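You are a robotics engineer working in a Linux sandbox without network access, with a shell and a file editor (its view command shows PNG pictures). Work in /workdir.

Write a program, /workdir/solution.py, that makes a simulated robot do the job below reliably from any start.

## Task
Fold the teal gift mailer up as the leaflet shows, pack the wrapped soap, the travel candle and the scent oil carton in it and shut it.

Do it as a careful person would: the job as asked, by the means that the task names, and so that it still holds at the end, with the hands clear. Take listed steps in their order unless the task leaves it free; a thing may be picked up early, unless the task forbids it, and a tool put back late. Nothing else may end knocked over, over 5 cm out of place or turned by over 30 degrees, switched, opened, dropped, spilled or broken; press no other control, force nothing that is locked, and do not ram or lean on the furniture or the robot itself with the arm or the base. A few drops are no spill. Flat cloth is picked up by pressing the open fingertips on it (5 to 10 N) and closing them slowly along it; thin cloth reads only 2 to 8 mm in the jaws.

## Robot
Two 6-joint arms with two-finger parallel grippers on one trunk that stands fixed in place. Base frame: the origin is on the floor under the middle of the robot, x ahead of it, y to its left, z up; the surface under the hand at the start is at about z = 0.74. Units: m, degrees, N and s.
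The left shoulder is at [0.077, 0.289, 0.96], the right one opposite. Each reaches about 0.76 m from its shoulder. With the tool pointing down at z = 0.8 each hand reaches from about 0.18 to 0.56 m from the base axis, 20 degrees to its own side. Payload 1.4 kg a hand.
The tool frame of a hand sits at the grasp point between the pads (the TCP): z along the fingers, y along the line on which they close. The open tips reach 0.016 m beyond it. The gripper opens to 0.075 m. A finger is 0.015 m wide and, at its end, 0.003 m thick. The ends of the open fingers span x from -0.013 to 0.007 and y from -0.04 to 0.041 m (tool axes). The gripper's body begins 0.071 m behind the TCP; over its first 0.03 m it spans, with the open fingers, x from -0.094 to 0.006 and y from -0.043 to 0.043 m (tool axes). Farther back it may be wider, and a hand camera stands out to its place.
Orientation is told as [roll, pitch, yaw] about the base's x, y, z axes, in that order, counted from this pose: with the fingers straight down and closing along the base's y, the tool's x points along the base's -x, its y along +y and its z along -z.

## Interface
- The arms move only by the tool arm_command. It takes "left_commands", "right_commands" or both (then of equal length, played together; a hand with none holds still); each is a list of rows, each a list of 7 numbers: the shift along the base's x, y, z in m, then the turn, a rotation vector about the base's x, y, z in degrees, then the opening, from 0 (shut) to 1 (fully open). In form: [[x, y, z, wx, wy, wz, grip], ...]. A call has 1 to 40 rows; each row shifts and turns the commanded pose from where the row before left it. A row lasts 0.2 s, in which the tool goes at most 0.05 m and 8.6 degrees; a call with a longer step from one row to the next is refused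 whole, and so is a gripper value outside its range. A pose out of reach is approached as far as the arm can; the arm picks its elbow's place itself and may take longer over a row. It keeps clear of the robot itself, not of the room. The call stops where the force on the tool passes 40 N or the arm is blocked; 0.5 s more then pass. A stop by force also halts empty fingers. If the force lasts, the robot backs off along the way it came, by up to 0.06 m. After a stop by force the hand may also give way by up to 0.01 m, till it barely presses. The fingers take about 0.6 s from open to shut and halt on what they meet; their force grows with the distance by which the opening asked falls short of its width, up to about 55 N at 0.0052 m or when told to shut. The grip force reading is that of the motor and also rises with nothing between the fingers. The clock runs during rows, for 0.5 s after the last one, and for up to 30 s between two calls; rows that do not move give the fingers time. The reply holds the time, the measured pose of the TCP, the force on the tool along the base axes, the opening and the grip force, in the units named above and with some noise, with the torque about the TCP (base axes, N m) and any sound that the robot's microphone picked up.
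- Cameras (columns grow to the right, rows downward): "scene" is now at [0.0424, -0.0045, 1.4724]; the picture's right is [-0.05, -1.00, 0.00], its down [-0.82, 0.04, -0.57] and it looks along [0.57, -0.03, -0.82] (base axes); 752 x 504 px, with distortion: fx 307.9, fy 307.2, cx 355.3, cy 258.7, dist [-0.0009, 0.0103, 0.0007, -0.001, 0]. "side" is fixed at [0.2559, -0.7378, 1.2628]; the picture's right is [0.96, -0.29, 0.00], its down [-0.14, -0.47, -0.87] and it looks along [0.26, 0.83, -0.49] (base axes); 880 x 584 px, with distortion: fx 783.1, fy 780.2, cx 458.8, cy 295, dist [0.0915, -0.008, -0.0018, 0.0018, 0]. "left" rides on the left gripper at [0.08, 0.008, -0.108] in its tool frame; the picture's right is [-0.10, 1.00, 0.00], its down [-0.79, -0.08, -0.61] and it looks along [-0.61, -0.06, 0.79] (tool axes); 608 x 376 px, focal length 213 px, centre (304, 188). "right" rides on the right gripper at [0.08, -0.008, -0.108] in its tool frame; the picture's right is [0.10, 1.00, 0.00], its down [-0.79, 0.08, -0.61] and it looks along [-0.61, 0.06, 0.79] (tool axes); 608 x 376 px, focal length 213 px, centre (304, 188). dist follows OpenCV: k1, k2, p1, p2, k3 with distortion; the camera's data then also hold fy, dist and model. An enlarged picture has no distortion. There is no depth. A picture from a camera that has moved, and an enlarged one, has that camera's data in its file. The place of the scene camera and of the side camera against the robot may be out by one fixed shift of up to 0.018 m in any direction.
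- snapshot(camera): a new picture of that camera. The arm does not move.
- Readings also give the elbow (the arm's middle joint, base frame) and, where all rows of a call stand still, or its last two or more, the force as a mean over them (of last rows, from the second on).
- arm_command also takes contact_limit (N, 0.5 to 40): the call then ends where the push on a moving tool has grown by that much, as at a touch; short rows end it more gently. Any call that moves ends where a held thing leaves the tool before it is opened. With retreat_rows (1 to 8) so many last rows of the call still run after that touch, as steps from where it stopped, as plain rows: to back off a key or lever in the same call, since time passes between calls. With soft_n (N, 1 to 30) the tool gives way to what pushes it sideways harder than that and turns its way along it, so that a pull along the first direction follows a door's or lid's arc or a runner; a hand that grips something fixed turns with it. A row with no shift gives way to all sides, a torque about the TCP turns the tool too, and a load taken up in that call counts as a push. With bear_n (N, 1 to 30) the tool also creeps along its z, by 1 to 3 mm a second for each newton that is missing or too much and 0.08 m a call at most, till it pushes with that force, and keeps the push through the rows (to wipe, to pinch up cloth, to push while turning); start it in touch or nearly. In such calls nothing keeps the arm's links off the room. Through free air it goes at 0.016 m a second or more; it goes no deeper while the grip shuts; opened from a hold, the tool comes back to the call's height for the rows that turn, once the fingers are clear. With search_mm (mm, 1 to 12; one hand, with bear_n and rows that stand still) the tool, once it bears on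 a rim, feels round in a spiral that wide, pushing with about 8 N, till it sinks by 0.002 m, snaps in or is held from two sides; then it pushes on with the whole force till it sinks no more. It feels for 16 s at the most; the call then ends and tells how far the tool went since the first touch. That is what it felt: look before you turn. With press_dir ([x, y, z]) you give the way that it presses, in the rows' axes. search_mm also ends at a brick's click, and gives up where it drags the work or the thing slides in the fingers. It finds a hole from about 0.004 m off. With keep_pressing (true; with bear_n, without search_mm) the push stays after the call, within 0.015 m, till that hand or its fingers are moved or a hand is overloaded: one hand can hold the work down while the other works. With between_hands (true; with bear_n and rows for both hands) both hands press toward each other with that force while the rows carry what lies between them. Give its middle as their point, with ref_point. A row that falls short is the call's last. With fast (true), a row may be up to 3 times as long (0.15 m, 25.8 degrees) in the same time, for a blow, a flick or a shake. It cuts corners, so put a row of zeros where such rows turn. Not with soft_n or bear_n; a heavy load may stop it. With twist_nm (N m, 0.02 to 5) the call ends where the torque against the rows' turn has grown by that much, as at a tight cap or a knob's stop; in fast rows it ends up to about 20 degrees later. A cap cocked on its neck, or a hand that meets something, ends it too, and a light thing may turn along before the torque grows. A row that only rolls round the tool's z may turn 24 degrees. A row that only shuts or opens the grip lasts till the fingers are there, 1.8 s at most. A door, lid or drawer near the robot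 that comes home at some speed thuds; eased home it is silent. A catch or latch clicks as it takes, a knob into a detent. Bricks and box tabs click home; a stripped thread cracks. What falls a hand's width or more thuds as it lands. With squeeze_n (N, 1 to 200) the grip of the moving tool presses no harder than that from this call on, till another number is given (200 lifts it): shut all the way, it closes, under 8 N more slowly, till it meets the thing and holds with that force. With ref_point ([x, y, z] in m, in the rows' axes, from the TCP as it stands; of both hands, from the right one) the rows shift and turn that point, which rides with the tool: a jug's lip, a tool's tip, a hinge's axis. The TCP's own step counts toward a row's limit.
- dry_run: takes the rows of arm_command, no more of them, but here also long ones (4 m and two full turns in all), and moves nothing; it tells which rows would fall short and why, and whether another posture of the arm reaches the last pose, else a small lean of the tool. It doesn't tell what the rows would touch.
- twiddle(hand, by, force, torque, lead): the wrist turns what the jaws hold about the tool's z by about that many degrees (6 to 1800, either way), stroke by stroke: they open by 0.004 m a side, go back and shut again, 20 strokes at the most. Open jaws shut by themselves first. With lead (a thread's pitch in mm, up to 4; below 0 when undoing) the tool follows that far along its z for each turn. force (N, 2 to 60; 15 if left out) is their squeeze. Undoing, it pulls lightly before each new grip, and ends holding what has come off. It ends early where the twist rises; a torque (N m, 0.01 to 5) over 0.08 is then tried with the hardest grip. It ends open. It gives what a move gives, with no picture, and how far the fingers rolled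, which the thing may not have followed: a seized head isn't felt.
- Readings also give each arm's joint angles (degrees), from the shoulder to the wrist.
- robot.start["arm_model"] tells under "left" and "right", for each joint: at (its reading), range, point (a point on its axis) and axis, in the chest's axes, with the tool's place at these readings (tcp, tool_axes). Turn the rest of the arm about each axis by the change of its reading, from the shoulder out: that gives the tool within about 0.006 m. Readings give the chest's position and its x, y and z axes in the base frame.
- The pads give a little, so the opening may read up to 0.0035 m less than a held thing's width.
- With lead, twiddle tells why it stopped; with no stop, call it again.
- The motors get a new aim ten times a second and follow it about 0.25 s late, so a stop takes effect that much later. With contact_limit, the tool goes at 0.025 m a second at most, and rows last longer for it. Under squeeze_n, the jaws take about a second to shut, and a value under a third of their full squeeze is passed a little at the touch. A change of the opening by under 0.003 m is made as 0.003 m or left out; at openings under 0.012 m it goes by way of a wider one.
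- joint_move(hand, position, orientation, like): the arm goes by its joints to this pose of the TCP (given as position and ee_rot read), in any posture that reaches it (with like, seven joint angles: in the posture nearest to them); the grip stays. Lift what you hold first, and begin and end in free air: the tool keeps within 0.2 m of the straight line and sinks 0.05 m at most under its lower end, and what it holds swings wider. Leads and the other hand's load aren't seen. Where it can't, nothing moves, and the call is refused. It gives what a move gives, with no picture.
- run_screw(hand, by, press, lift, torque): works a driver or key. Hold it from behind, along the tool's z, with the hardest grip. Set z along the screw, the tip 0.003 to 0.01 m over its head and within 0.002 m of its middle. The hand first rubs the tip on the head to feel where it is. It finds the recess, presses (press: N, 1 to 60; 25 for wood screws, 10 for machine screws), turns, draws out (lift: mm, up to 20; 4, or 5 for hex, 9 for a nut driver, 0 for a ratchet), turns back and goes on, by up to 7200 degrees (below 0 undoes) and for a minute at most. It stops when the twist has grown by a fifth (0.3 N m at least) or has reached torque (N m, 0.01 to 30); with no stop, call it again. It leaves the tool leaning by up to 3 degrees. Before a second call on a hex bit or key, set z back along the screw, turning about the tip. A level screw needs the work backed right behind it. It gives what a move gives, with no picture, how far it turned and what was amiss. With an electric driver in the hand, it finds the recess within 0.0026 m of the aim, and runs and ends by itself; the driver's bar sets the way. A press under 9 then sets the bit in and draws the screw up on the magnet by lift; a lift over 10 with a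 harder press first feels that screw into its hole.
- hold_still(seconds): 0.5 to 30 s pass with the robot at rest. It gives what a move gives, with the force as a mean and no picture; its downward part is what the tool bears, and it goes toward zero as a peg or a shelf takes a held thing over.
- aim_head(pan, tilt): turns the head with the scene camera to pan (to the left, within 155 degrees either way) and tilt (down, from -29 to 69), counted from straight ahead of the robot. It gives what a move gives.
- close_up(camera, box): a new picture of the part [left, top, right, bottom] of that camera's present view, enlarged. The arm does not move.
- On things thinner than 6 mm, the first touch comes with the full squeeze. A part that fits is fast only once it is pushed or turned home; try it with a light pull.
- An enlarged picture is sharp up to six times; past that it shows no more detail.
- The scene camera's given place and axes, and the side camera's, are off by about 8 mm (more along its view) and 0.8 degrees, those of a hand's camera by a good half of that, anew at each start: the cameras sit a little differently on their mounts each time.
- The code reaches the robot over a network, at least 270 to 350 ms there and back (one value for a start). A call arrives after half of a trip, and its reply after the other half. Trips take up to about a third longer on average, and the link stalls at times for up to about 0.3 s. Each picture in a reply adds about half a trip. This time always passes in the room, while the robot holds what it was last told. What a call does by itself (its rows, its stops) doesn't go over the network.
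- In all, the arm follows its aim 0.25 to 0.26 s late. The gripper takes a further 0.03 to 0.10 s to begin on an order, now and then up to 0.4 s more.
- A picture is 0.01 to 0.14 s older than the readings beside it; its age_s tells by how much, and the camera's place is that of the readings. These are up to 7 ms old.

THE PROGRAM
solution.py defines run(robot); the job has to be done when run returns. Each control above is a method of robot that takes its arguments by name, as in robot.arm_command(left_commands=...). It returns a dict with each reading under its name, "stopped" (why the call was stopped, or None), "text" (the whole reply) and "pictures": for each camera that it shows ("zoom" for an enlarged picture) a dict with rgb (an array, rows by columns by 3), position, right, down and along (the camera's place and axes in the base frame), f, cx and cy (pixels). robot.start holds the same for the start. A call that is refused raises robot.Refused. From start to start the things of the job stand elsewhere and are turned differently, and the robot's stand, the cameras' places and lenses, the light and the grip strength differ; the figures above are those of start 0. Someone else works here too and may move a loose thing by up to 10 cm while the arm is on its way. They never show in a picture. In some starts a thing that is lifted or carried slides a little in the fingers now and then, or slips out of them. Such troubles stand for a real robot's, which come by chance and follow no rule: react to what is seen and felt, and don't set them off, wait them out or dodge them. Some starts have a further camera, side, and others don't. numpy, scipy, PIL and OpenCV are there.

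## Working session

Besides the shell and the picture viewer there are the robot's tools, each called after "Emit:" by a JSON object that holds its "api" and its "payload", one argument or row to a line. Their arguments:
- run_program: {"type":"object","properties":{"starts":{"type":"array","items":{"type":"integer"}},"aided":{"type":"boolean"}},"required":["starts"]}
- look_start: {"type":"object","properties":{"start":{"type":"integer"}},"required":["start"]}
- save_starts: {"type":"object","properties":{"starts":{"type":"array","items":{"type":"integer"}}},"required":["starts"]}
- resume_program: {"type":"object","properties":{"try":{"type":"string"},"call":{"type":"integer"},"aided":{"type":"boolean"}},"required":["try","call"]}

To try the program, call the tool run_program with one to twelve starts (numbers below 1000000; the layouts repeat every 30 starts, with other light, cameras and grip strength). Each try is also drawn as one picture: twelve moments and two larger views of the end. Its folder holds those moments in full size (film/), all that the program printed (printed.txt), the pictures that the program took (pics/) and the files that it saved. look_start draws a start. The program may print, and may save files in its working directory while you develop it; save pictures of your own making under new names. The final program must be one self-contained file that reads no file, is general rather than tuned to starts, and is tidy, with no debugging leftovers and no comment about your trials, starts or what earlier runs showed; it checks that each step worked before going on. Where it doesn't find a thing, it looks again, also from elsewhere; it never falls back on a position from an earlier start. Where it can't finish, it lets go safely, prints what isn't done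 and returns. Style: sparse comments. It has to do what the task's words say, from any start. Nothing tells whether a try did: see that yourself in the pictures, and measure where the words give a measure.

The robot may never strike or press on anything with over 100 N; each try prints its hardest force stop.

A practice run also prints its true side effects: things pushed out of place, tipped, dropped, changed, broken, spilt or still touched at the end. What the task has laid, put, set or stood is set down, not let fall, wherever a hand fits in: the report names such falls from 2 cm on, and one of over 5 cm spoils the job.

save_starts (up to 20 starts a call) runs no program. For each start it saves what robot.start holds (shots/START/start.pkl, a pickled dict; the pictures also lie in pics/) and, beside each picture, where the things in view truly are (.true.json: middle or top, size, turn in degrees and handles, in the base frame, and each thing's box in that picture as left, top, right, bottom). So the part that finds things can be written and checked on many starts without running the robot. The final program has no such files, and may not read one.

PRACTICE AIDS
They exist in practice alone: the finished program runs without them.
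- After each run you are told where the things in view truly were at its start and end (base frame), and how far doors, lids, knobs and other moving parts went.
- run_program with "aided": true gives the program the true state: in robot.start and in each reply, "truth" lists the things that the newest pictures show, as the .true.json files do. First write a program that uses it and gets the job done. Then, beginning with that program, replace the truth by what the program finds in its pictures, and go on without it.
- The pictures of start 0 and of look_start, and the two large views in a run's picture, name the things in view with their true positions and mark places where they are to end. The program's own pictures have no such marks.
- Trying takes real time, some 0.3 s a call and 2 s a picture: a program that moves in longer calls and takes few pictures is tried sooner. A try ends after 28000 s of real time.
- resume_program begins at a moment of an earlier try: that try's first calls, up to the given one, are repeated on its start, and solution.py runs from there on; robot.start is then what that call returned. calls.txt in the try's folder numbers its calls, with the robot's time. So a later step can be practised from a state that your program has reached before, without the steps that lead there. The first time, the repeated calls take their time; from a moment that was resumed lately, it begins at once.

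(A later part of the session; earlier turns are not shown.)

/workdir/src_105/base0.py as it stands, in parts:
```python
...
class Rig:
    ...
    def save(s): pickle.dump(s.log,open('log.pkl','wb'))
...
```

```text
truly, parts that move: teal gift mailer right front ear turns from 90 (shut) to 0 (open) degrees: -0 at the start, -41.7 to 170 on the way, 89.5 at the end; teal gift mailer front wall turns from 90 (shut) to 0 (open) degrees: 0 at the start, 0 to 151.3 on the way, 89.1 at the end; teal gift mailer right outer wall turns from 90 (shut) to 0 (open) degrees: -0 at the start, -0.1 to 90.6 on the way, 89.5 at the end; teal gift mailer right wall top turns from 90 (shut) to 0 (open) degrees: 0 at the start, -0.1 to 97.6 on the way, 93.5 at the end; teal gift mailer right inner wall turns from 90 (shut) to 0 (open) degrees: 0 at the start, 0 to 110.6 on the way, 85.8 at the end; teal gift mailer left front ear turns from 90 (shut) to 0 (open) degrees: -0 at the start, -41.7 to 151.7 on the way, 89.5 at the end; teal gift mailer right back ear turns from 90 (shut) to 0 (open) degrees: 0 at the start, -30.8 to 165.2 on the way, 89.5 at the end; teal gift mailer back wall turns from 90 (shut) to 0 (open) degrees: -0 at the start, -0 to 150 on the way, 91.3 at the end
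The mailer is folded, packed and shut.

start 277: the program ran to its end; ended at 1062 s after 453 calls; force stops 0; side effects: none; picture: runs/106_start277/film.png
truly, at the start (base frame, m): teal gift mailer middle [0.413, 0.17, 0.741], turned -123.0 degrees; wrapped soap middle [0.554, -0.14, 0.759], turned 137.0 degrees; teal gift mailer inside top [0.417, 0.168, 0.743], turned -123.0 degrees; travel candle middle [0.486, -0.199, 0.761], turned 134.0 degrees; scent oil carton middle [0.43, -0.263, 0.761], turned 129.0 degrees; teal gift mailer right outer wall middle [0.348, 0.068, 0.741], turned to -0.0 degrees (shut 90.0, open 0.0); teal gift mailer right front ear middle [0.284, 0.118, 0.741], turned to -0.0 degrees (shut 90.0, open 0.0); teal gift mailer right wall top middle [0.331, 0.042, 0.741], turned to 0.0 degrees (shut 90.0, open 0.0); teal gift mailer right inner wall middle [0.315, 0.017, 0.741], turned to 0.0 degrees (shut 90.0, open 0.0); teal gift mailer right back ear middle [0.419, 0.031, 0.741], turned to 0.0 degrees (shut 90.0, open 0.0); teal gift mailer front wall middle [0.345, 0.214, 0.741], turned to 0.0 degrees (shut 90.0, open 0.0); gift goods board middle [0.489, -0.202, 0.744], turned 134.0 degrees; teal gift mailer back wall middle [0.482, 0.125, 0.741], turned to -0.0 degrees (shut 90.0, open 0.0); teal gift mailer right lid wing middle [0.494, -0.004, 0.741], turned to 0.0 degrees (shut 90.0, open 0.0); teal gift mailer lid middle [0.549, 0.082, 0.741], turned to -0.0 degrees (shut 90.0, open 0.0); teal gift mailer left front ear middle [0.407, 0.309, 0.741], turned to -0.0 degrees (shut 90.0, open 0.0)
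truly, at the end (base frame, m): teal gift mailer middle [0.392, 0.088, 0.741], turned -88.0 degrees; wrapped soap middle [0.397, 0.041, 0.753], turned -176.0 degrees; teal gift mailer inside top [0.396, 0.088, 0.743], turned -88.0 degrees; travel candle middle [0.409, 0.098, 0.755], turned 125.0 degrees; scent oil carton middle [0.394, 0.139, 0.755], turned -176.0 degrees; teal gift mailer left wall top middle [0.39, 0.178, 0.797], turned to 90.4 degrees (shut 90.0, open 0.0); teal gift mailer left front ear middle [0.359, 0.177, 0.768], turned to 89.5 degrees (shut 90.0, open 0.0); teal gift mailer left outer wall middle [0.39, 0.181, 0.769], turned to 89.5 degrees (shut 90.0, open 0.0); teal gift mailer left inner wall middle [0.39, 0.174, 0.769], turned to 88.8 degrees (shut 90.0, open 0.0); teal gift mailer left lid wing middle [0.391, 0.17, 0.774], turned to 90.5 degrees (shut 90.0, open 0.0); teal gift mailer left back ear middle [0.42, 0.179, 0.767], turned to 89.5 degrees (shut 90.0, open 0.0); gift goods board middle [0.489, -0.202, 0.744], turned 134.0 degrees; teal gift mailer front wall middle [0.338, 0.086, 0.769], turned to 89.2 degrees (shut 90.0, open 0.0); teal gift mailer tuck flap middle [0.341, 0.086, 0.768], turned to 88.2 degrees (shut 90.0, open 0.0); teal gift mailer lid middle [0.393, 0.088, 0.794], turned to 91.3 degrees (shut 90.0, open 0.0); teal gift mailer back wall middle [0.446, 0.089, 0.769], turned to 91.2 degrees (shut 90.0, open 0.0)
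truly, parts that move: teal gift mailer right outer wall turns from 90 (shut) to 0 (open) degrees: -0 at the start, -0.1 to 90.5 on the way, 89.5 at the end; teal gift mailer right front ear turns from 90 (shut) to 0 (open) degrees: -0 at the start, -34.2 to 167.6 on the way, 89.5 at the end; teal gift mailer right wall top turns from 90 (shut) to 0 (open) degrees: 0 at the start, -0.5 to 94.6 on the way, 93.2 at the end; teal gift mailer right inner wall turns from 90 (shut) to 0 (open) degrees: 0 at the start, 0 to 109.9 on the way, 86 at the end; teal gift mailer right back ear turns from 90 (shut) to 0 (open) degrees: 0 at the start, -26.2 to 161.5 on the way, 89.5 at the end; teal gift mailer front wall turns from 90 (shut) to 0 (open) degrees: 0 at the start, 0 to 149 on the way, 89.2 at the end; teal gift mailer back wall turns from 90 (shut) to 0 (open) degrees: -0 at the start, -0 to 148.5 on the way, 91.2 at the end; teal gift mailer right lid wing turns from 90 (shut) to 0 (open) degrees: 0 at the start, 0 to 172 on the way, 90.5 at the end
The mailer is folded, packed and shut.
```

```bash
cd /workdir && ls runs/106_start259 && cat runs/106_start259/printed.txt | tail -20 && ls runs/106_start259/pics | tail -60 && cmp solution.py final_106.py && wc solution.py
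```

```text
calls.txt
film
film.png
pics
printed.txt
solution.py
Not done: the mailer is not folded, not packed, not shut (the back wall does not come up).
153_zoom.json
153_zoom.png
155_zoom.json
155_zoom.png
159_zoom.json
159_zoom.png
172_zoom.json
172_zoom.png
174_zoom.json
174_zoom.png
177_zoom.json
177_zoom.png
187_zoom.json
187_zoom.png
189_zoom.json
189_zoom.png
192_zoom.json
192_zoom.png
201_zoom.json
201_zoom.png
204_zoom.json
204_zoom.png
207_zoom.json
207_zoom.png
220_zoom.json
220_zoom.png
222_zoom.json
222_zoom.png
226_zoom.json
226_zoom.png
259_zoom.json
259_zoom.png
269_zoom.json
269_zoom.png
282_zoom.json
282_zoom.png
284_zoom.json
284_zoom.png
291_zoom.json
291_zoom.png
293_zoom.json
293_zoom.png
299_zoom.json
299_zoom.png
302_zoom.json
302_zoom.png
314_zoom.json
314_zoom.png
315_scene.json
315_scene.png
316_zoom.json
316_zoom.png
318_zoom.json
318_zoom.png
330_zoom.json
330_zoom.png
332_zoom.json
332_zoom.png
344_zoom.json
344_zoom.png
  2043  12999 104377 solution.py
```

View /workdir/runs/106_start259/film.png

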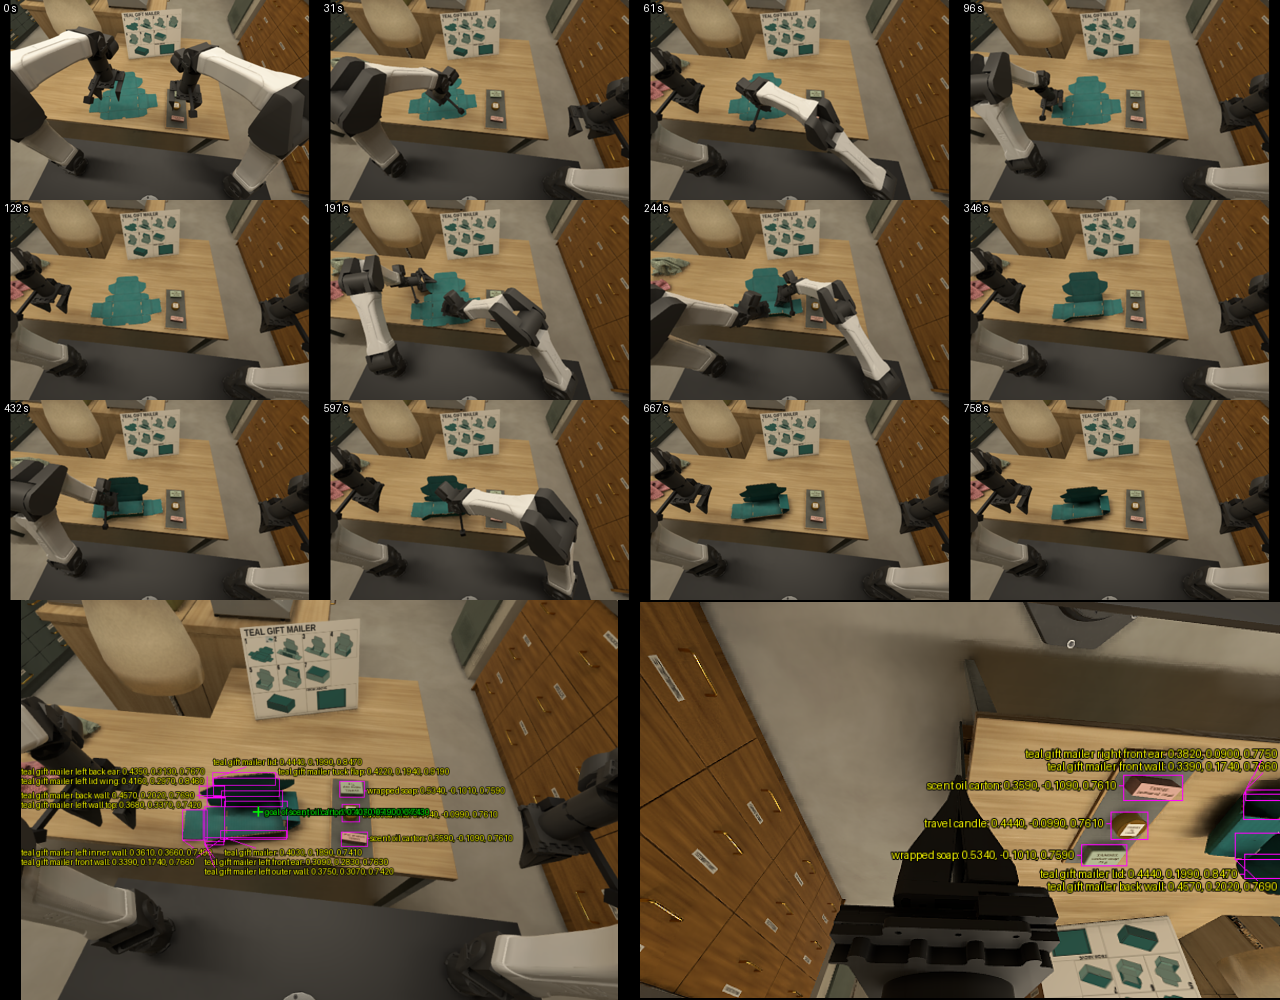

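```bash
cd /workdir && python3 - <<'E'
from PIL import Image, ImageDraw
import glob
fs=sorted(glob.glob('runs/106_start259/pics/*_zoom.png'))[-24:]
W,H=400,280
m=Image.new('RGB',(W*4,H*6))
for i,f in enumerate(fs):
    im=Image.open(f).convert('RGB'); 
    import numpy as np
    a=np.asarray(im).astype(float); a=255*(a/255)**0.6
    im=Image.fromarray(a.astype('uint8')).resize((W,H))
    ImageDraw.Draw(im).text((4,4),f.split('/')[-1],fill='red')
    m.paste(im,((i%4)*W,(i//4)*H))
m.save('/tmp/m259.png')
E
sed -n 215,300p runs/106_start259/calls.txt | cut -c1-200
```

```text
215 543.5 s arm_command
216 544.5 s arm_command
217 544.9 s close_up
218 550.0 s arm_command
219 551.0 s arm_command
220 552.6 s arm_command
221 553.6 s arm_command
222 555.3 s arm_command
223 556.3 s arm_command
224 557.9 s arm_command
225 559.2 s arm_command
226 560.9 s arm_command
227 561.3 s close_up
228 566.3 s arm_command
229 568.0 s arm_command
230 569.6 s arm_command
231 572.0 s arm_command
232 573.7 s arm_command
233 574.7 s arm_command
234 576.8 s arm_command
235 578.6 s arm_command
236 579.6 s arm_command
237 581.3 s arm_command
238 582.3 s arm_command
239 582.6 s close_up
240 588.5 s arm_command
241 588.9 s close_up
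242 591.4 s arm_command
243 593.5 s arm_command
244 594.5 s arm_command
245 596.9 s arm_command
246 600.7 s arm_command
247 601.0 s close_up
248 607.6 s arm_command
249 608.0 s close_up
250 609.8 s arm_command
251 613.1 s arm_command
252 614.3 s arm_command
253 616.8 s arm_command
254 620.6 s arm_command
255 621.0 s close_up
256 629.0 s arm_command
257 629.3 s close_up
258 633.6 s arm_command
259 638.1 s arm_command
260 640.3 s arm_command
261 641.8 s arm_command
262 644.8 s arm_command
263 650.3 s arm_command
264 653.7 s arm_command
265 657.4 s arm_command
266 659.5 s arm_command
267 663.8 s arm_command
268 664.2 s close_up
269 667.5 s snapshot
270 668.0 s close_up
271 676.6 s arm_command
272 677.0 s close_up
273 681.0 s arm_command
274 685.5 s arm_command
275 687.7 s arm_command
276 689.2 s arm_command
277 692.2 s arm_command
278 697.8 s arm_command
279 701.2 s arm_command
280 704.8 s arm_command
281 706.9 s arm_command
282 711.2 s arm_command
283 711.5 s close_up
284 718.8 s arm_command
285 719.1 s close_up
286 723.1 s arm_command
287 727.5 s arm_command
288 729.9 s arm_command
289 731.3 s arm_command
290 734.4 s arm_command
291 739.6 s arm_command
292 743.0 s arm_command
293 746.7 s arm_command
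294 748.8 s arm_command
295 753.0 s arm_command
296 753.3 s close_up
297 756.7 s arm_command
298 758.0 s arm_command
```

View /tmp/m259.png

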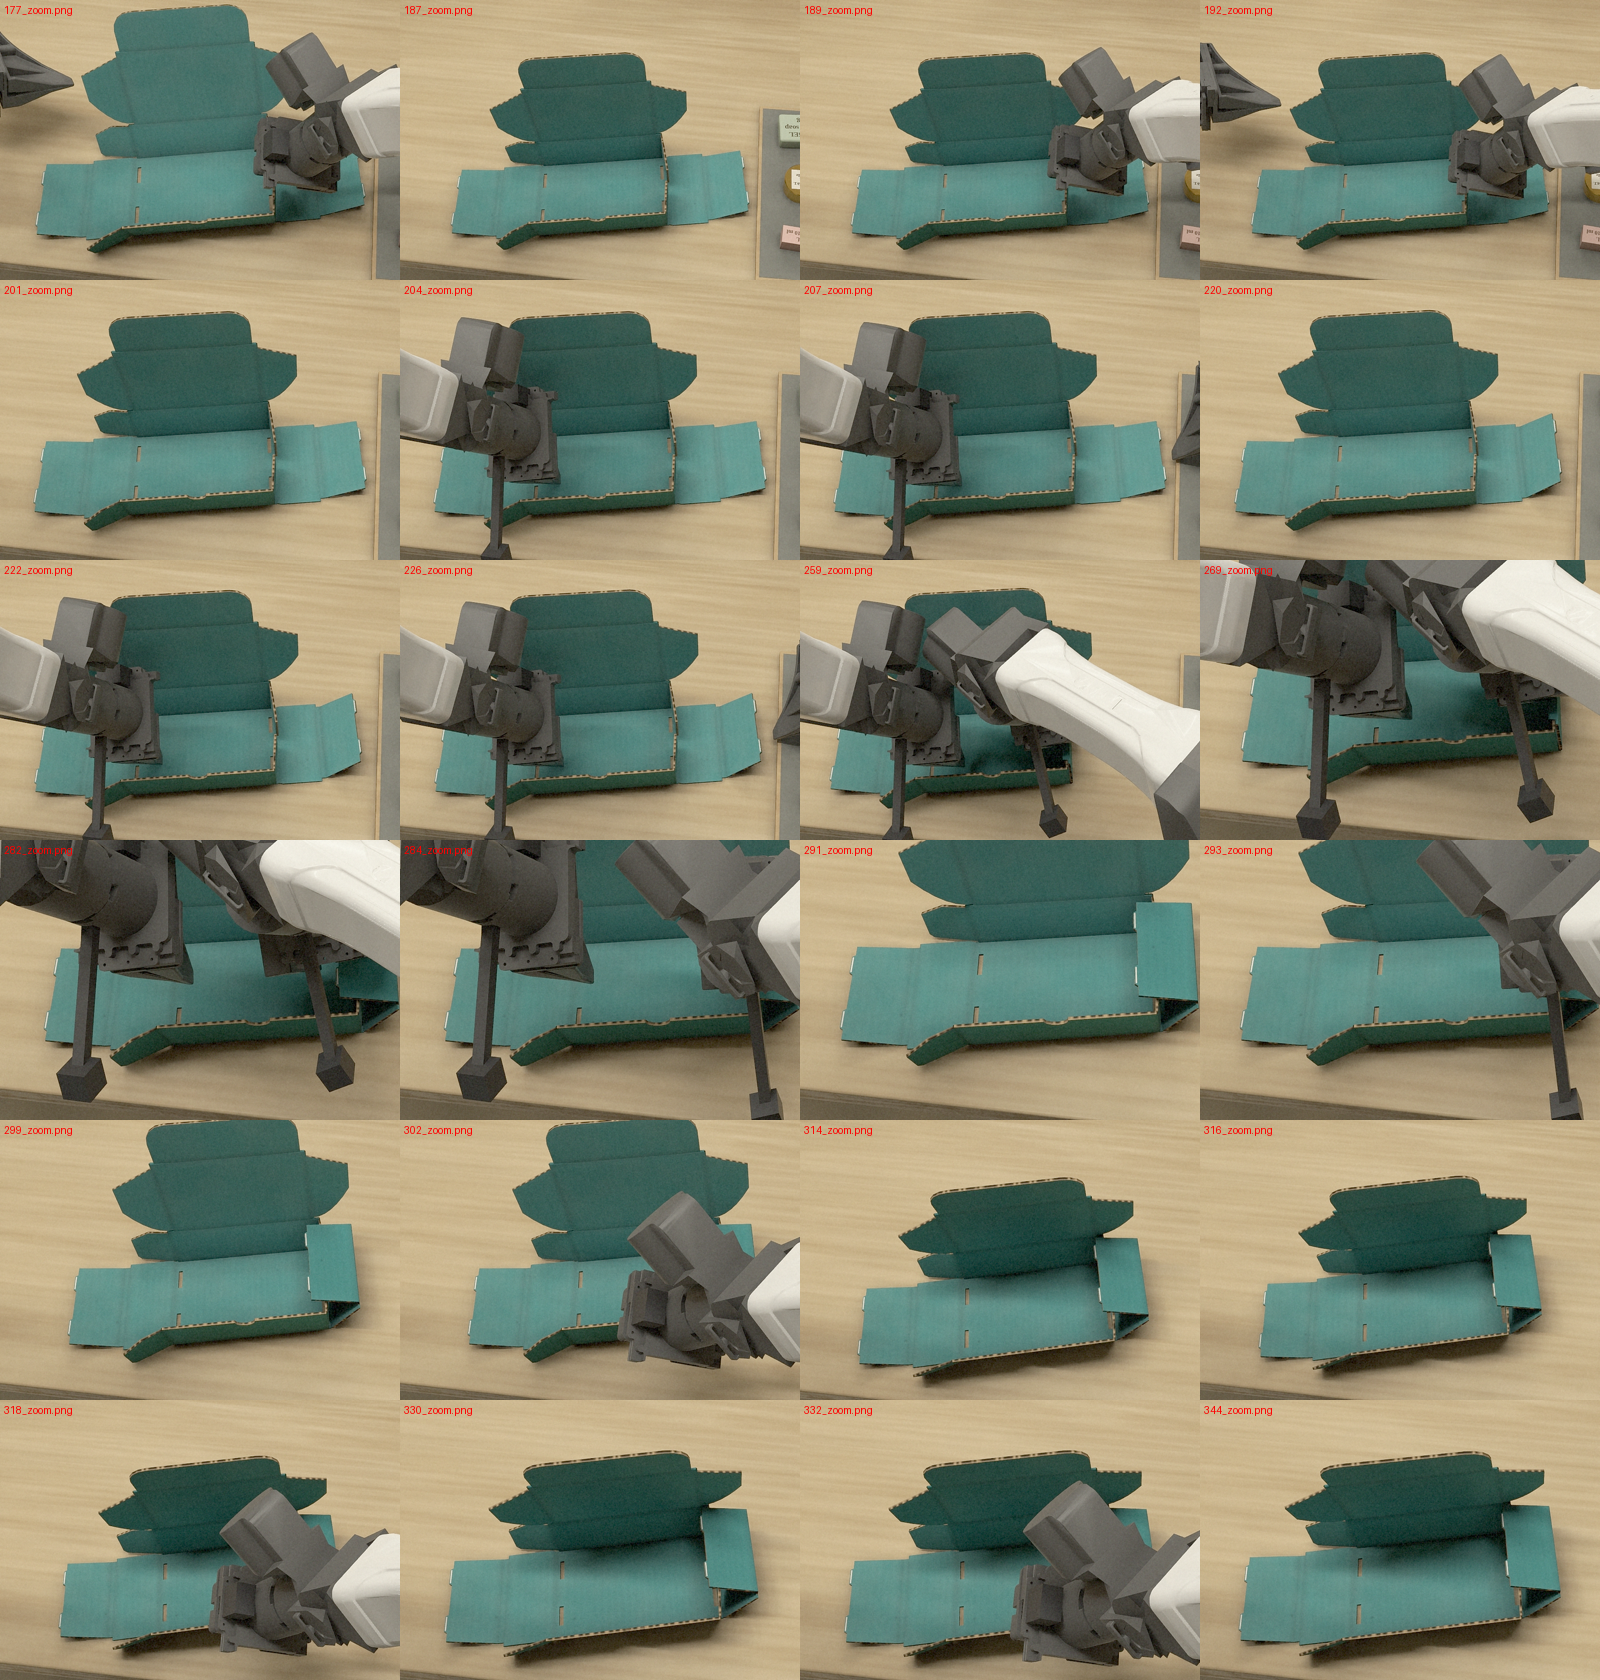

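```bash
cd /workdir && cat src/h.py
```

```text
# ---------------------------------------------------------------- making the box

# How the hand stands (lean back, lean aside, roll) at each angle of an ear, stroke by stroke.
FRONT_STROKE = [(-70, 15, 15, -60), (-30, 15, 35, -60), (30, 22, 40, -60), (90, 15, 40, -60), (150, 3, 40, -60)]
FIRST_BACK_STROKE = [(-20, 10, 54, 0), (10, 15, 45, 0), (50, 20, 45, 0), (90, 20, 45, 8)]
LAST_BACK_STROKE = [(90, 35, 42, -90), (125, 32, 35, -90)]


class Builder(Handler):
    def __init__(self, robot):
        super().__init__(robot)
        self.pried = set()

    def pry_front(self):
        rot = self.stance(LEFT, [(0, a, -90) for a in (0, 12, -12)], (-80, 50), 27)
        self.pry(LEFT, 'front', (-108.7, 50), 60, rot, 32 if self.mailer.angles['front'] < 4 else 40)

    def scoop(self, point, roll=15.0, force=(0, 0, 0)):
        """The open left hand, lying low, with its lower fingertip at a point."""
        rot = self.mailer.rot @ slant(LEFT, 25, 22) @ turn(EZ, roll)
        return Way(point + rot[:, 1] * FULL_GAP / 2 * np.sign(rot[2, 1]), rot, FULL_GAP, force)

    def raise_back(self):
        """Pressing the bent front flap flat tips the rest of the blank up, and a finger gets under the lid."""
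        m, hands = self.mailer, self.hands
        spot, rot = m.at(-88, -30, CARD), self.stance(RIGHT, [(20, -35, 90), (30, -40, 90)], (-88, -30), 8)
        self.travel(RIGHT, pressing(spot + (10 + 40 * sin(m.angles['front'])) * EZ, rot))
        self.untouched = False
        hands.move({RIGHT: [pressing(spot, rot), pressing(spot, rot, 8)]}, step=8)
        self.travel(LEFT, self.scoop(m.at(120, 165, 17)), height=150)
        hands.move({LEFT: [self.scoop(m.at(145, 110, 17)), self.scoop(m.at(157, 85, 25))]}, step=15)
        tr(self, 'under', LEFT, RIGHT, fresh=True)  # dev
        self.lift_off(RIGHT)
        self.hold(RIGHT, (-25, -30), [(30, -35, 90), (35, -40, 90)], 16)

        def at(angle):
            normal = m.way(-sin(angle), 0, cos(angle))
            return self.scoop(m.at(54 + 104 * cos(angle), 85, 104 * sin(angle)), 0.55 * angle + 7, 2 * normal)

        hands.move({LEFT: [at(a) for a in (30, 50, 70, 90)]}, step=15, rest=1)
        tr(self, 'raised', LEFT, RIGHT, fresh=True)  # dev
        hands.move({LEFT: [at(a) for a in (75, 60, 45, 30)] + [at(30).but(m.way(-25, 100, 30), force=0 * EZ)]}, step=20)
        self.lift_off(RIGHT, height=15)
        m.angles['back'] = 40

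    def before_front(self, rest):
        """The left fingertip's path on the outside of the front wall."""
        m = self.mailer
        rot = self.stance(LEFT, [(b, 20, -90) for b in (30, 25, 20, 15)], (-112, 42))
        lean = np.degrees(np.arctan2(rot[:, 2] @ m.way(1, 0, 0), -rot[2, 2]))

        def at(angle, extra=0.0, clear=0.0):
            radius = np.interp(angle, (15, 45, 100, 140), (47, 45, 45, 43))
            clear += (54.6 - radius) * np.tan(np.radians(np.clip(100 - lean - angle, 0, 60)))
            push = (moment('front', angle, rest) + 27 * max(0, angle - 134)) / radius
            draw = push * np.interp(angle, (30, 70), (0.7, 0))
            return behind(m.folded({'front': angle}), 'front', (-54.1 - radius, 42), rot, push + extra, draw, clear)

        start = at(rest, clear=6)
        start.tip[2] = max(start.tip[2], TABLE + jut(rot, -EZ) + 2)
        self.travel(LEFT, start.but(m.way(-6, 0, 0)))
        return at

    def fold_front(self, peak=154):
        self.hold(RIGHT, (20, -35), [(10, -45, 0), (18, -45, 0), (25, -45, 0)], 22)
        rest = self.mailer.angles['front']
        at = self.before_front(rest)
        self.sweep(LEFT, at, [*np.linspace(rest, 130, int((130 - rest) / 20) + 2), (130 + peak) / 2, peak])
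        tr(self, 'peak', LEFT, RIGHT, fresh=True)  # dev
        self.hands.move({LEFT: [at(a) for a in (140, 130, 115, 100)] + [at(88, 0, 12)]}, step=15)
        self.lift_off(LEFT, height=50)
        self.lift_off(RIGHT, height=60)
        self.mailer.angles['front'] = rest_after(peak)

    def behind_lid(self, angle, extra=0.0, rest=999.0, slid=0.0):
        """The left fingertip behind the lid, with the back wall at this angle; slid takes it down onto the wall."""
        m, radius = self.mailer, 106 - 63 * slid
        toward, rise = np.interp(angle, (60, 110), (25, 10)), np.interp(angle, (60, 110), (22, 33)) + 27 * slid
        push = (moment('back', angle, rest) + 27 * max(0, angle - 134)) / radius
        return behind(m.folded({'back': angle}), 'back', (54.1 + radius, 76 - 14 * slid),
                      m.rot @ slant(LEFT, toward, rise), push + extra)

    def reach_behind_lid(self):
        start = self.behind_lid(self.mailer.angles['back'] - 14)
        self.travel(LEFT, start.but(self.mailer.way(0, 80, 5)))
        self.untouched = False
        self.hands.move({LEFT: start}, step=20)

    def fold_back(self, peak=152):
        m, rest = self.mailer, self.mailer.angles['back']
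        self.hold(RIGHT, (-15, -122), [(0, -40, 0), (10, -45, 0)], 22)
        self.reach_behind_lid()
        self.sweep(LEFT, lambda a, extra: self.behind_lid(a, extra, rest), np.linspace(rest, 126, 4), most=1)
        self.hands.move({LEFT: [self.behind_lid(124, 0, 68, k) for k in (0.25, 0.5, 0.75, 1)]}, step=12, rest=1)
        self.sweep(LEFT, lambda a, extra: self.behind_lid(a, extra, 68, 1), [124, 134, (134 + peak) / 2, peak])
        tr(self, 'peak', LEFT, RIGHT, fresh=True)  # dev
        ways = [self.behind_lid(a, 0, 86, 1) for a in (140, 130, 115, 100, 85)]
        self.hands.move({LEFT: ways + [ways[-1].but(m.way(25, 0, 0)), ways[-1].but(m.way(25, 120, 60))]}, step=18)
        self.lift_off(RIGHT)
        m.angles['back'] = rest_after(peak)

    def stroke_ear(self, name, stroke, peak):
        m, side = self.mailer, name[1]
        rest, (angles, *leans), end = m.angles[name], np.array(stroke).T, np.sign(PANELS[name].outline[0, 0])

        def at(angle, rest, clear=0.0):
            back, aside, roll = (np.interp(angle, angles, lean) for lean in leans)
            rot = m.rot @ posture(back, side * aside, side * roll)
            return behind(m.folded({name: angle}), name, (71 * end, 126 * side), rot,
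                          moment(name, angle, rest) / 36, 0, clear)

        start, after = at(min(rest, 75) - 8, rest, clear=22), max(rest, rest_after(peak))
        self.travel(side, start.but(m.way(12 * end * (rest < 20), 45 * side, 40)), height=70)
        self.untouched = False
        self.hands.move({side: [start] + [at(a, rest) for a in np.arange(peak, rest - 8, -12)[::-1]]}, step=15, rest=1)
        tr(self, f'ear {peak:.0f}', side, fresh=True)  # dev
        ways = [at(after + k * (peak - after), after, c) for k, c in ((0.7, 0), (0.4, 2), (0.1, 6), (-0.1, 10))]
        self.hands.move({side: ways + [ways[-1].but(m.way(0, 55 * side, 55))]}, step=20)
        m.angles[name] = after

    def hold_panel(self, side):
        self.hold(side, (0, 125 * side), [(b, a * side, -90 * side) for b, a in ((15, 25), (20, 40))], 20)

    def fold_ears(self, side, least=82):
        angles, front, back = self.mailer.angles, ('front ear', side), ('back ear', side)
        if angles['outer', -side] < 20:
            self.hold_panel(-side)
        else:
            self.grip_wall(-side, 12)
        if angles[back] < 25:
            self.stroke_ear(back, FIRST_BACK_STROKE, 86)
        if angles[front] < least:
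            self.stroke_ear(front, FRONT_STROKE, 164)
        if angles[back] < least:
            self.stroke_ear(back, LAST_BACK_STROKE, 164)
        self.withdraw(-side)

    def square_walls(self):
        """Nudge the front and back wall upright, so that the ears lie under the side walls' tops."""
        m = self.mailer
        self.hold_panel(RIGHT)
        self.reach_behind_lid()
        ways = [self.behind_lid(a, 0, 78) for a in (80, 90, 98, 98, 88, 76, 68)]
        self.hands.move({LEFT: ways + [ways[-1].but(m.way(0, 120, 30))]}, step=15)
        self.hands.move({LEFT: Way(m.at(-110, 200, 130), m.rot @ posture(20, 20, -90))})
        at = self.before_front(m.angles['front'])
        self.hands.move({LEFT: [at(85), at(96, 1), at(96, 1), at(88), at(78, 0, 10)]}, step=8)
        self.lift_off(LEFT, RIGHT, height=50)
        m.angles.update(front=85, back=85)

    def pry_side(self, side, top=35):
        """Lift the free edge of a side panel. Beside a raised lid, the hand has to lean and keep to the front."""
        m, name = self.mailer, ('inner', side)
        edges = ({27: (-10, 208.8), 21: (-27, 211.2), 34: (-10, 208.8), 15: (-32, 211.2)} if m.angles['back'] > 25
                 else {lean: (0, 208.8) for lean in (8, -3, 18, 28, -14)})

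        def margin(option):
            hand, lean = option
            return min(self.hands.arms[hand].margin(pressing(
                m.at(edges[lean][0], y * side, z), m.rot @ turn(PANELS[name].axis, rock) @ posture(lean), 27))
                for y, z, rock in ((178, 9, 0), (174, 20, top)))

        hand, lean = first_fit([(hand, lean) for lean in edges for hand in (side, -side)], margin)
        self.pry(hand, name, edges[lean] * vec(1, side), 60, m.rot @ posture(lean), top)
        m.angles[name] = 12
        self.pried.add(side)

    def rolling(self, side, angle, lean):
        """The finger that rolls a side wall over. The angle is that of the inner wall against the table."""
        m = self.mailer
        outer, top, inner = ((name, side) for name in ('outer', 'top', 'inner'))
        first = m.angles[top] + m.angles[inner]
        wall = np.clip(angle - first - np.interp(angle - first, (0, 30), (0, 15)), m.angles[outer], 90)
        strip = np.clip(angle - wall - m.angles[inner] - 10, m.angles[top], 80)
        shape = m.folded({outer: wall, top: strip, inner: angle - wall - strip})
        reach = np.interp(angle, (min(first, 30), 55), (38, 17))
        rot = m.rot @ posture(np.interp(angle, (55, 110), (15, lean)),
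                              side * np.interp(angle, (55, 110, 170), (45, 25, 0)))
        way = behind(shape, inner, (0, (155.1 + reach) * side), rot)
        push = np.interp(angle, (115, 130), (1.4, 4.6))
        gap = np.interp(angle, (115, 150), (0, 1)) * max(0, 110 - side * m.local(way.tip)[1])
        return way.but(side * gap / 2 * rot[:, 1], gap=gap,
                       force=push * m.way(0, -side * sin(min(angle, 180)), cos(min(angle, 180))))

    def astride(self, side, lean, gap, height, down=0.0, clear=0.0):
        """Open jaws on both sides of a side wall, the outer finger close to it."""
        m = self.mailer
        return Way(m.at(0, side * (94.6 + clear - gap / 2), height), m.rot @ posture(lean), gap, -down * EZ)

    def shearing(self, side, lean, tilt, along=-5.0, height=17.0, squeeze=36.0):
        """Jaws shut on a side wall and tilted toward the box, which drives the inner wall down."""
        m = self.mailer
        rot = m.rot @ turn(EX, side * tilt) @ posture(lean)
        return Way(m.at(along, 85 * side, height) + side * rot[:, 1] * (4.5 * cos(tilt) + 20 * sin(tilt)), rot, 0,
                   -16 * EZ, m.way(side * squeeze * 35 * min(1, tilt / 3), 0, 0))

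    def wall_lean(self, side):
        return self.easiest(side, (27, 33, 39), lambda b: [self.shearing(side, b, tilt) for tilt in (0, 17)])

    def hold_base(self, side):
        """Bear on the base, with the hand leaning between the front wall and the lid."""
        m, out = self.mailer, 40 if self.mailer.stands(side) else 56
        spots = [(m.at(75 * sin(back) / cos(back) - 46, out * side, CARD), m.rot @ posture(back, aside * side))
                 for back, aside in ((23, 15), (19, 17), (15, 20), (32, 20))]
        self.press({side: self.easiest(side, spots, lambda spot: [pressing(*spot, 18)])}, 18)

    def shear_home(self, side, lean, squeeze):
        """With the jaws astride a rolled wall: reach down, pinch it, drive the tabs into their slots and let go."""
        m, hands, down, self.untouched = self.mailer, self.hands, 1.0, False
        for _ in range(7):
            hands.move({side: self.astride(side, lean, 32, 21, down)}, step=6, rest=1)
            tr(self, f'down {down:.1f} {hands.gap(side):.1f}', side, fresh=True)  # dev
            high = m.local(hands.tip(side))[2] - 21
            if -5 < high < 4:
                break
            down = down + min(0.25 * high, 2) if high > 0 else min(down, 1) + 0.15 * high
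        hands.move({side: [self.astride(side, lean, gap, 21, 1) for gap in (28, 24, 20, 16)]}, step=6)
        hands.move({side: self.astride(side, lean, 9, 21, 1).but(gap=0)}, squeeze_n=squeeze, rest=5)
        along, _, height = m.local(hands.tip(side))
        tr(self, f'pinched {hands.gap(side):.1f}', side, fresh=True)  # dev
        if not 6 < hands.gap(side) < 14:
            raise Halted('the side wall is not in the jaws')
        m.angles.update(locked(side))
        if hands.tip(-side)[2] < TABLE + 50:
            self.park(-side)
        for tilt in (0, 9, 14, 18, 22):
            clicks = hands.clicks
            hands.move({side: self.shearing(side, lean, tilt, along, height, squeeze)}, step=5, rest=1)
            tr(self, f'tilt {tilt} {hands.gap(side):.1f}', side, fresh=True)  # dev
            if hands.clicks == clicks >= 2 and tilt > 10:
                break
        if not hands.clicks:
            # A wall that has not locked springs against the jaws, and would take the box up with them.
            self.hold_base(-side)
        # Jaws that straighten up while they squeeze would draw the tabs out again.
        for share in (0.65, 0.35, 0.15):
            way = self.shearing(side, lean, tilt, along, height, (share + 0.1) * squeeze)
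            hands.move({side: way.but(force=share * way.force)}, step=5, squeeze_n=share * squeeze)
            tr(self, f'ease {share} {hands.gap(side):.1f}', side, fresh=True)  # dev
        loose = self.shearing(side, lean, tilt, along, height, 0).but(force=-2 * EZ, gap=16 + tilt)
        hands.move({side: [way.but(force=loose.force, gap=loose.gap), loose]})
        tr(self, f'loose {hands.gap(side):.1f}', side, fresh=True)  # dev
        hands.move({side: [self.astride(side, lean, *step) for step in (
            (36, 30, 0, 6), (44, 60, 0, 12), (60, 125, 0, 15))]}, step=12, squeeze_n=200)

    def roll_over(self, side, lean):
        """Get a fingertip under the pried edge and roll the side panel up and over."""
        m, hands, first = self.mailer, self.hands, self.mailer.rolled(side)
        start = self.rolling(side, first, lean).but(force=0 * EZ)
        if first < 45:
            start.tip = m.at(0, 197 * side, jut(start.rot, -EZ))
            outside = start.but(m.way(0, 22 * side, 0))
            self.travel(side, outside.but(7 * EZ))
            hands.move({side: outside.but(-6 * EZ)}, step=6, rest=1)
            say('   table', hands.tip(side)[2] - start.tip[2])  # dev
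            start.tip[2] = outside.tip[2] = min(hands.tip(side)[2], start.tip[2] + 5) + 2.5
            hands.move({side: [outside.but(4 * EZ), outside]}, step=10)
            self.follow(side, [start], 2.5, 0.15, near=7)
            tr(self, 'under', side)  # dev
        else:
            self.travel(side, start.but(m.way(0, 45 * side, 0)), height=130)
            hands.move({side: start}, step=10)
        self.pried.discard(side)
        hands.move({side: [self.rolling(side, a, lean) for a in np.arange(195, first + 4, -7.8)[::-1]]}, step=15)
        tr(self, 'rolled', side, fresh=True)  # dev
        if m.local(hands.tip(side))[2] < 43:
            raise Halted('the side panel has not come along')

    def roll_again(self, side, lean):
        """Raise a curled side panel that has sprung back with the outer finger, and bend it in with the inner one."""
        m, name = self.mailer, ('outer', side)
        first = m.angles[name]

        def at(wall, tilt, gap, down=0.0, clear=0.0):
            rot = m.rot @ turn(EX, -side * tilt) @ posture(lean * (1 - tilt / 100))
            way = behind(m.folded({name: wall}), name, (0, 136 * side), rot, 2 * (not clear), 0, clear)
            return way.but(-side * gap / 2 * rot[:, 1], gap=gap, force=way.force - down * EZ)

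        start = at(first, 47, 75, clear=10)
        self.travel(side, start.but(-60 * start.rot[:, 2]), height=150)
        rising = [at(a, 47, np.interp(a, (60, 90), (75, 62))) for a in np.linspace(first, 90, 5)]
        self.hands.move({side: [start, *rising, at(90, 30, 50, 1), at(90, 15, 42, 3), at(90, 5, 38, 4)]}, step=10)

    def flatten_wing(self, side):
        """Bend a wing back, out of the way of the rising side panel."""
        m, name = self.mailer, ('wing', side)
        rest = max(12, m.angles[name])

        def at(angle, push=0.0, clear=0.0):
            shape = m.folded({name: angle, 'lid': m.angles['lid'] - 3 * push})
            return behind(shape, name, (168, 116 * side), m.rot @ slant(side, 70, 35), -push, 0, -clear)

        start = at(rest, clear=25)
        self.travel(side, start.but(-40 * start.rot[:, 2]), height=140)
        self.hands.move({side: [start] + [at(a, 2.4) for a in np.linspace(rest, -0.6 * rest - 4, 5)]}, step=10, rest=2)
        tr(self, 'wing', side, fresh=True)  # dev
        away = at(rest / 2, clear=15)
        self.hands.move({side: [away, away.but(-50 * away.rot[:, 2]), away.but(m.way(-40, 100 * side, 25))]}, step=20)
        m.angles[name] = 0

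    def roll_side(self, side):
        m, lean = self.mailer, self.wall_lean(side)
        self.attend(side)
        self.hold_base(-side)
        if m.angles['wing', side] > (2 if m.stands(-side) else 25):
            self.flatten_wing(side)
        if m.angles['top', side] + m.angles['inner', side] < 65:
            self.roll_over(side, lean)
            self.hands.move({side: self.astride(side, lean, 36, 44, 2, 8)}, step=5)
        else:
            self.roll_again(side, lean)
        tr(self, 'bent', side, fresh=True)  # dev
        self.hands.move({side: self.astride(side, lean, 33, 33, 2, 1)}, step=5)
        self.shear_home(side, lean, 36)

    def seat_side(self, side):
        """Another go at the tabs of a wall that stands but is not all the way down."""
        lean = self.wall_lean(side)
        self.attend(side)
        self.travel(side, self.astride(side, lean, 32, 80, 0, 10), height=110)
        self.hands.move({side: self.astride(side, lean, 32, 30, 0, 10)}, step=12)
        self.shear_home(side, lean, 55)
```

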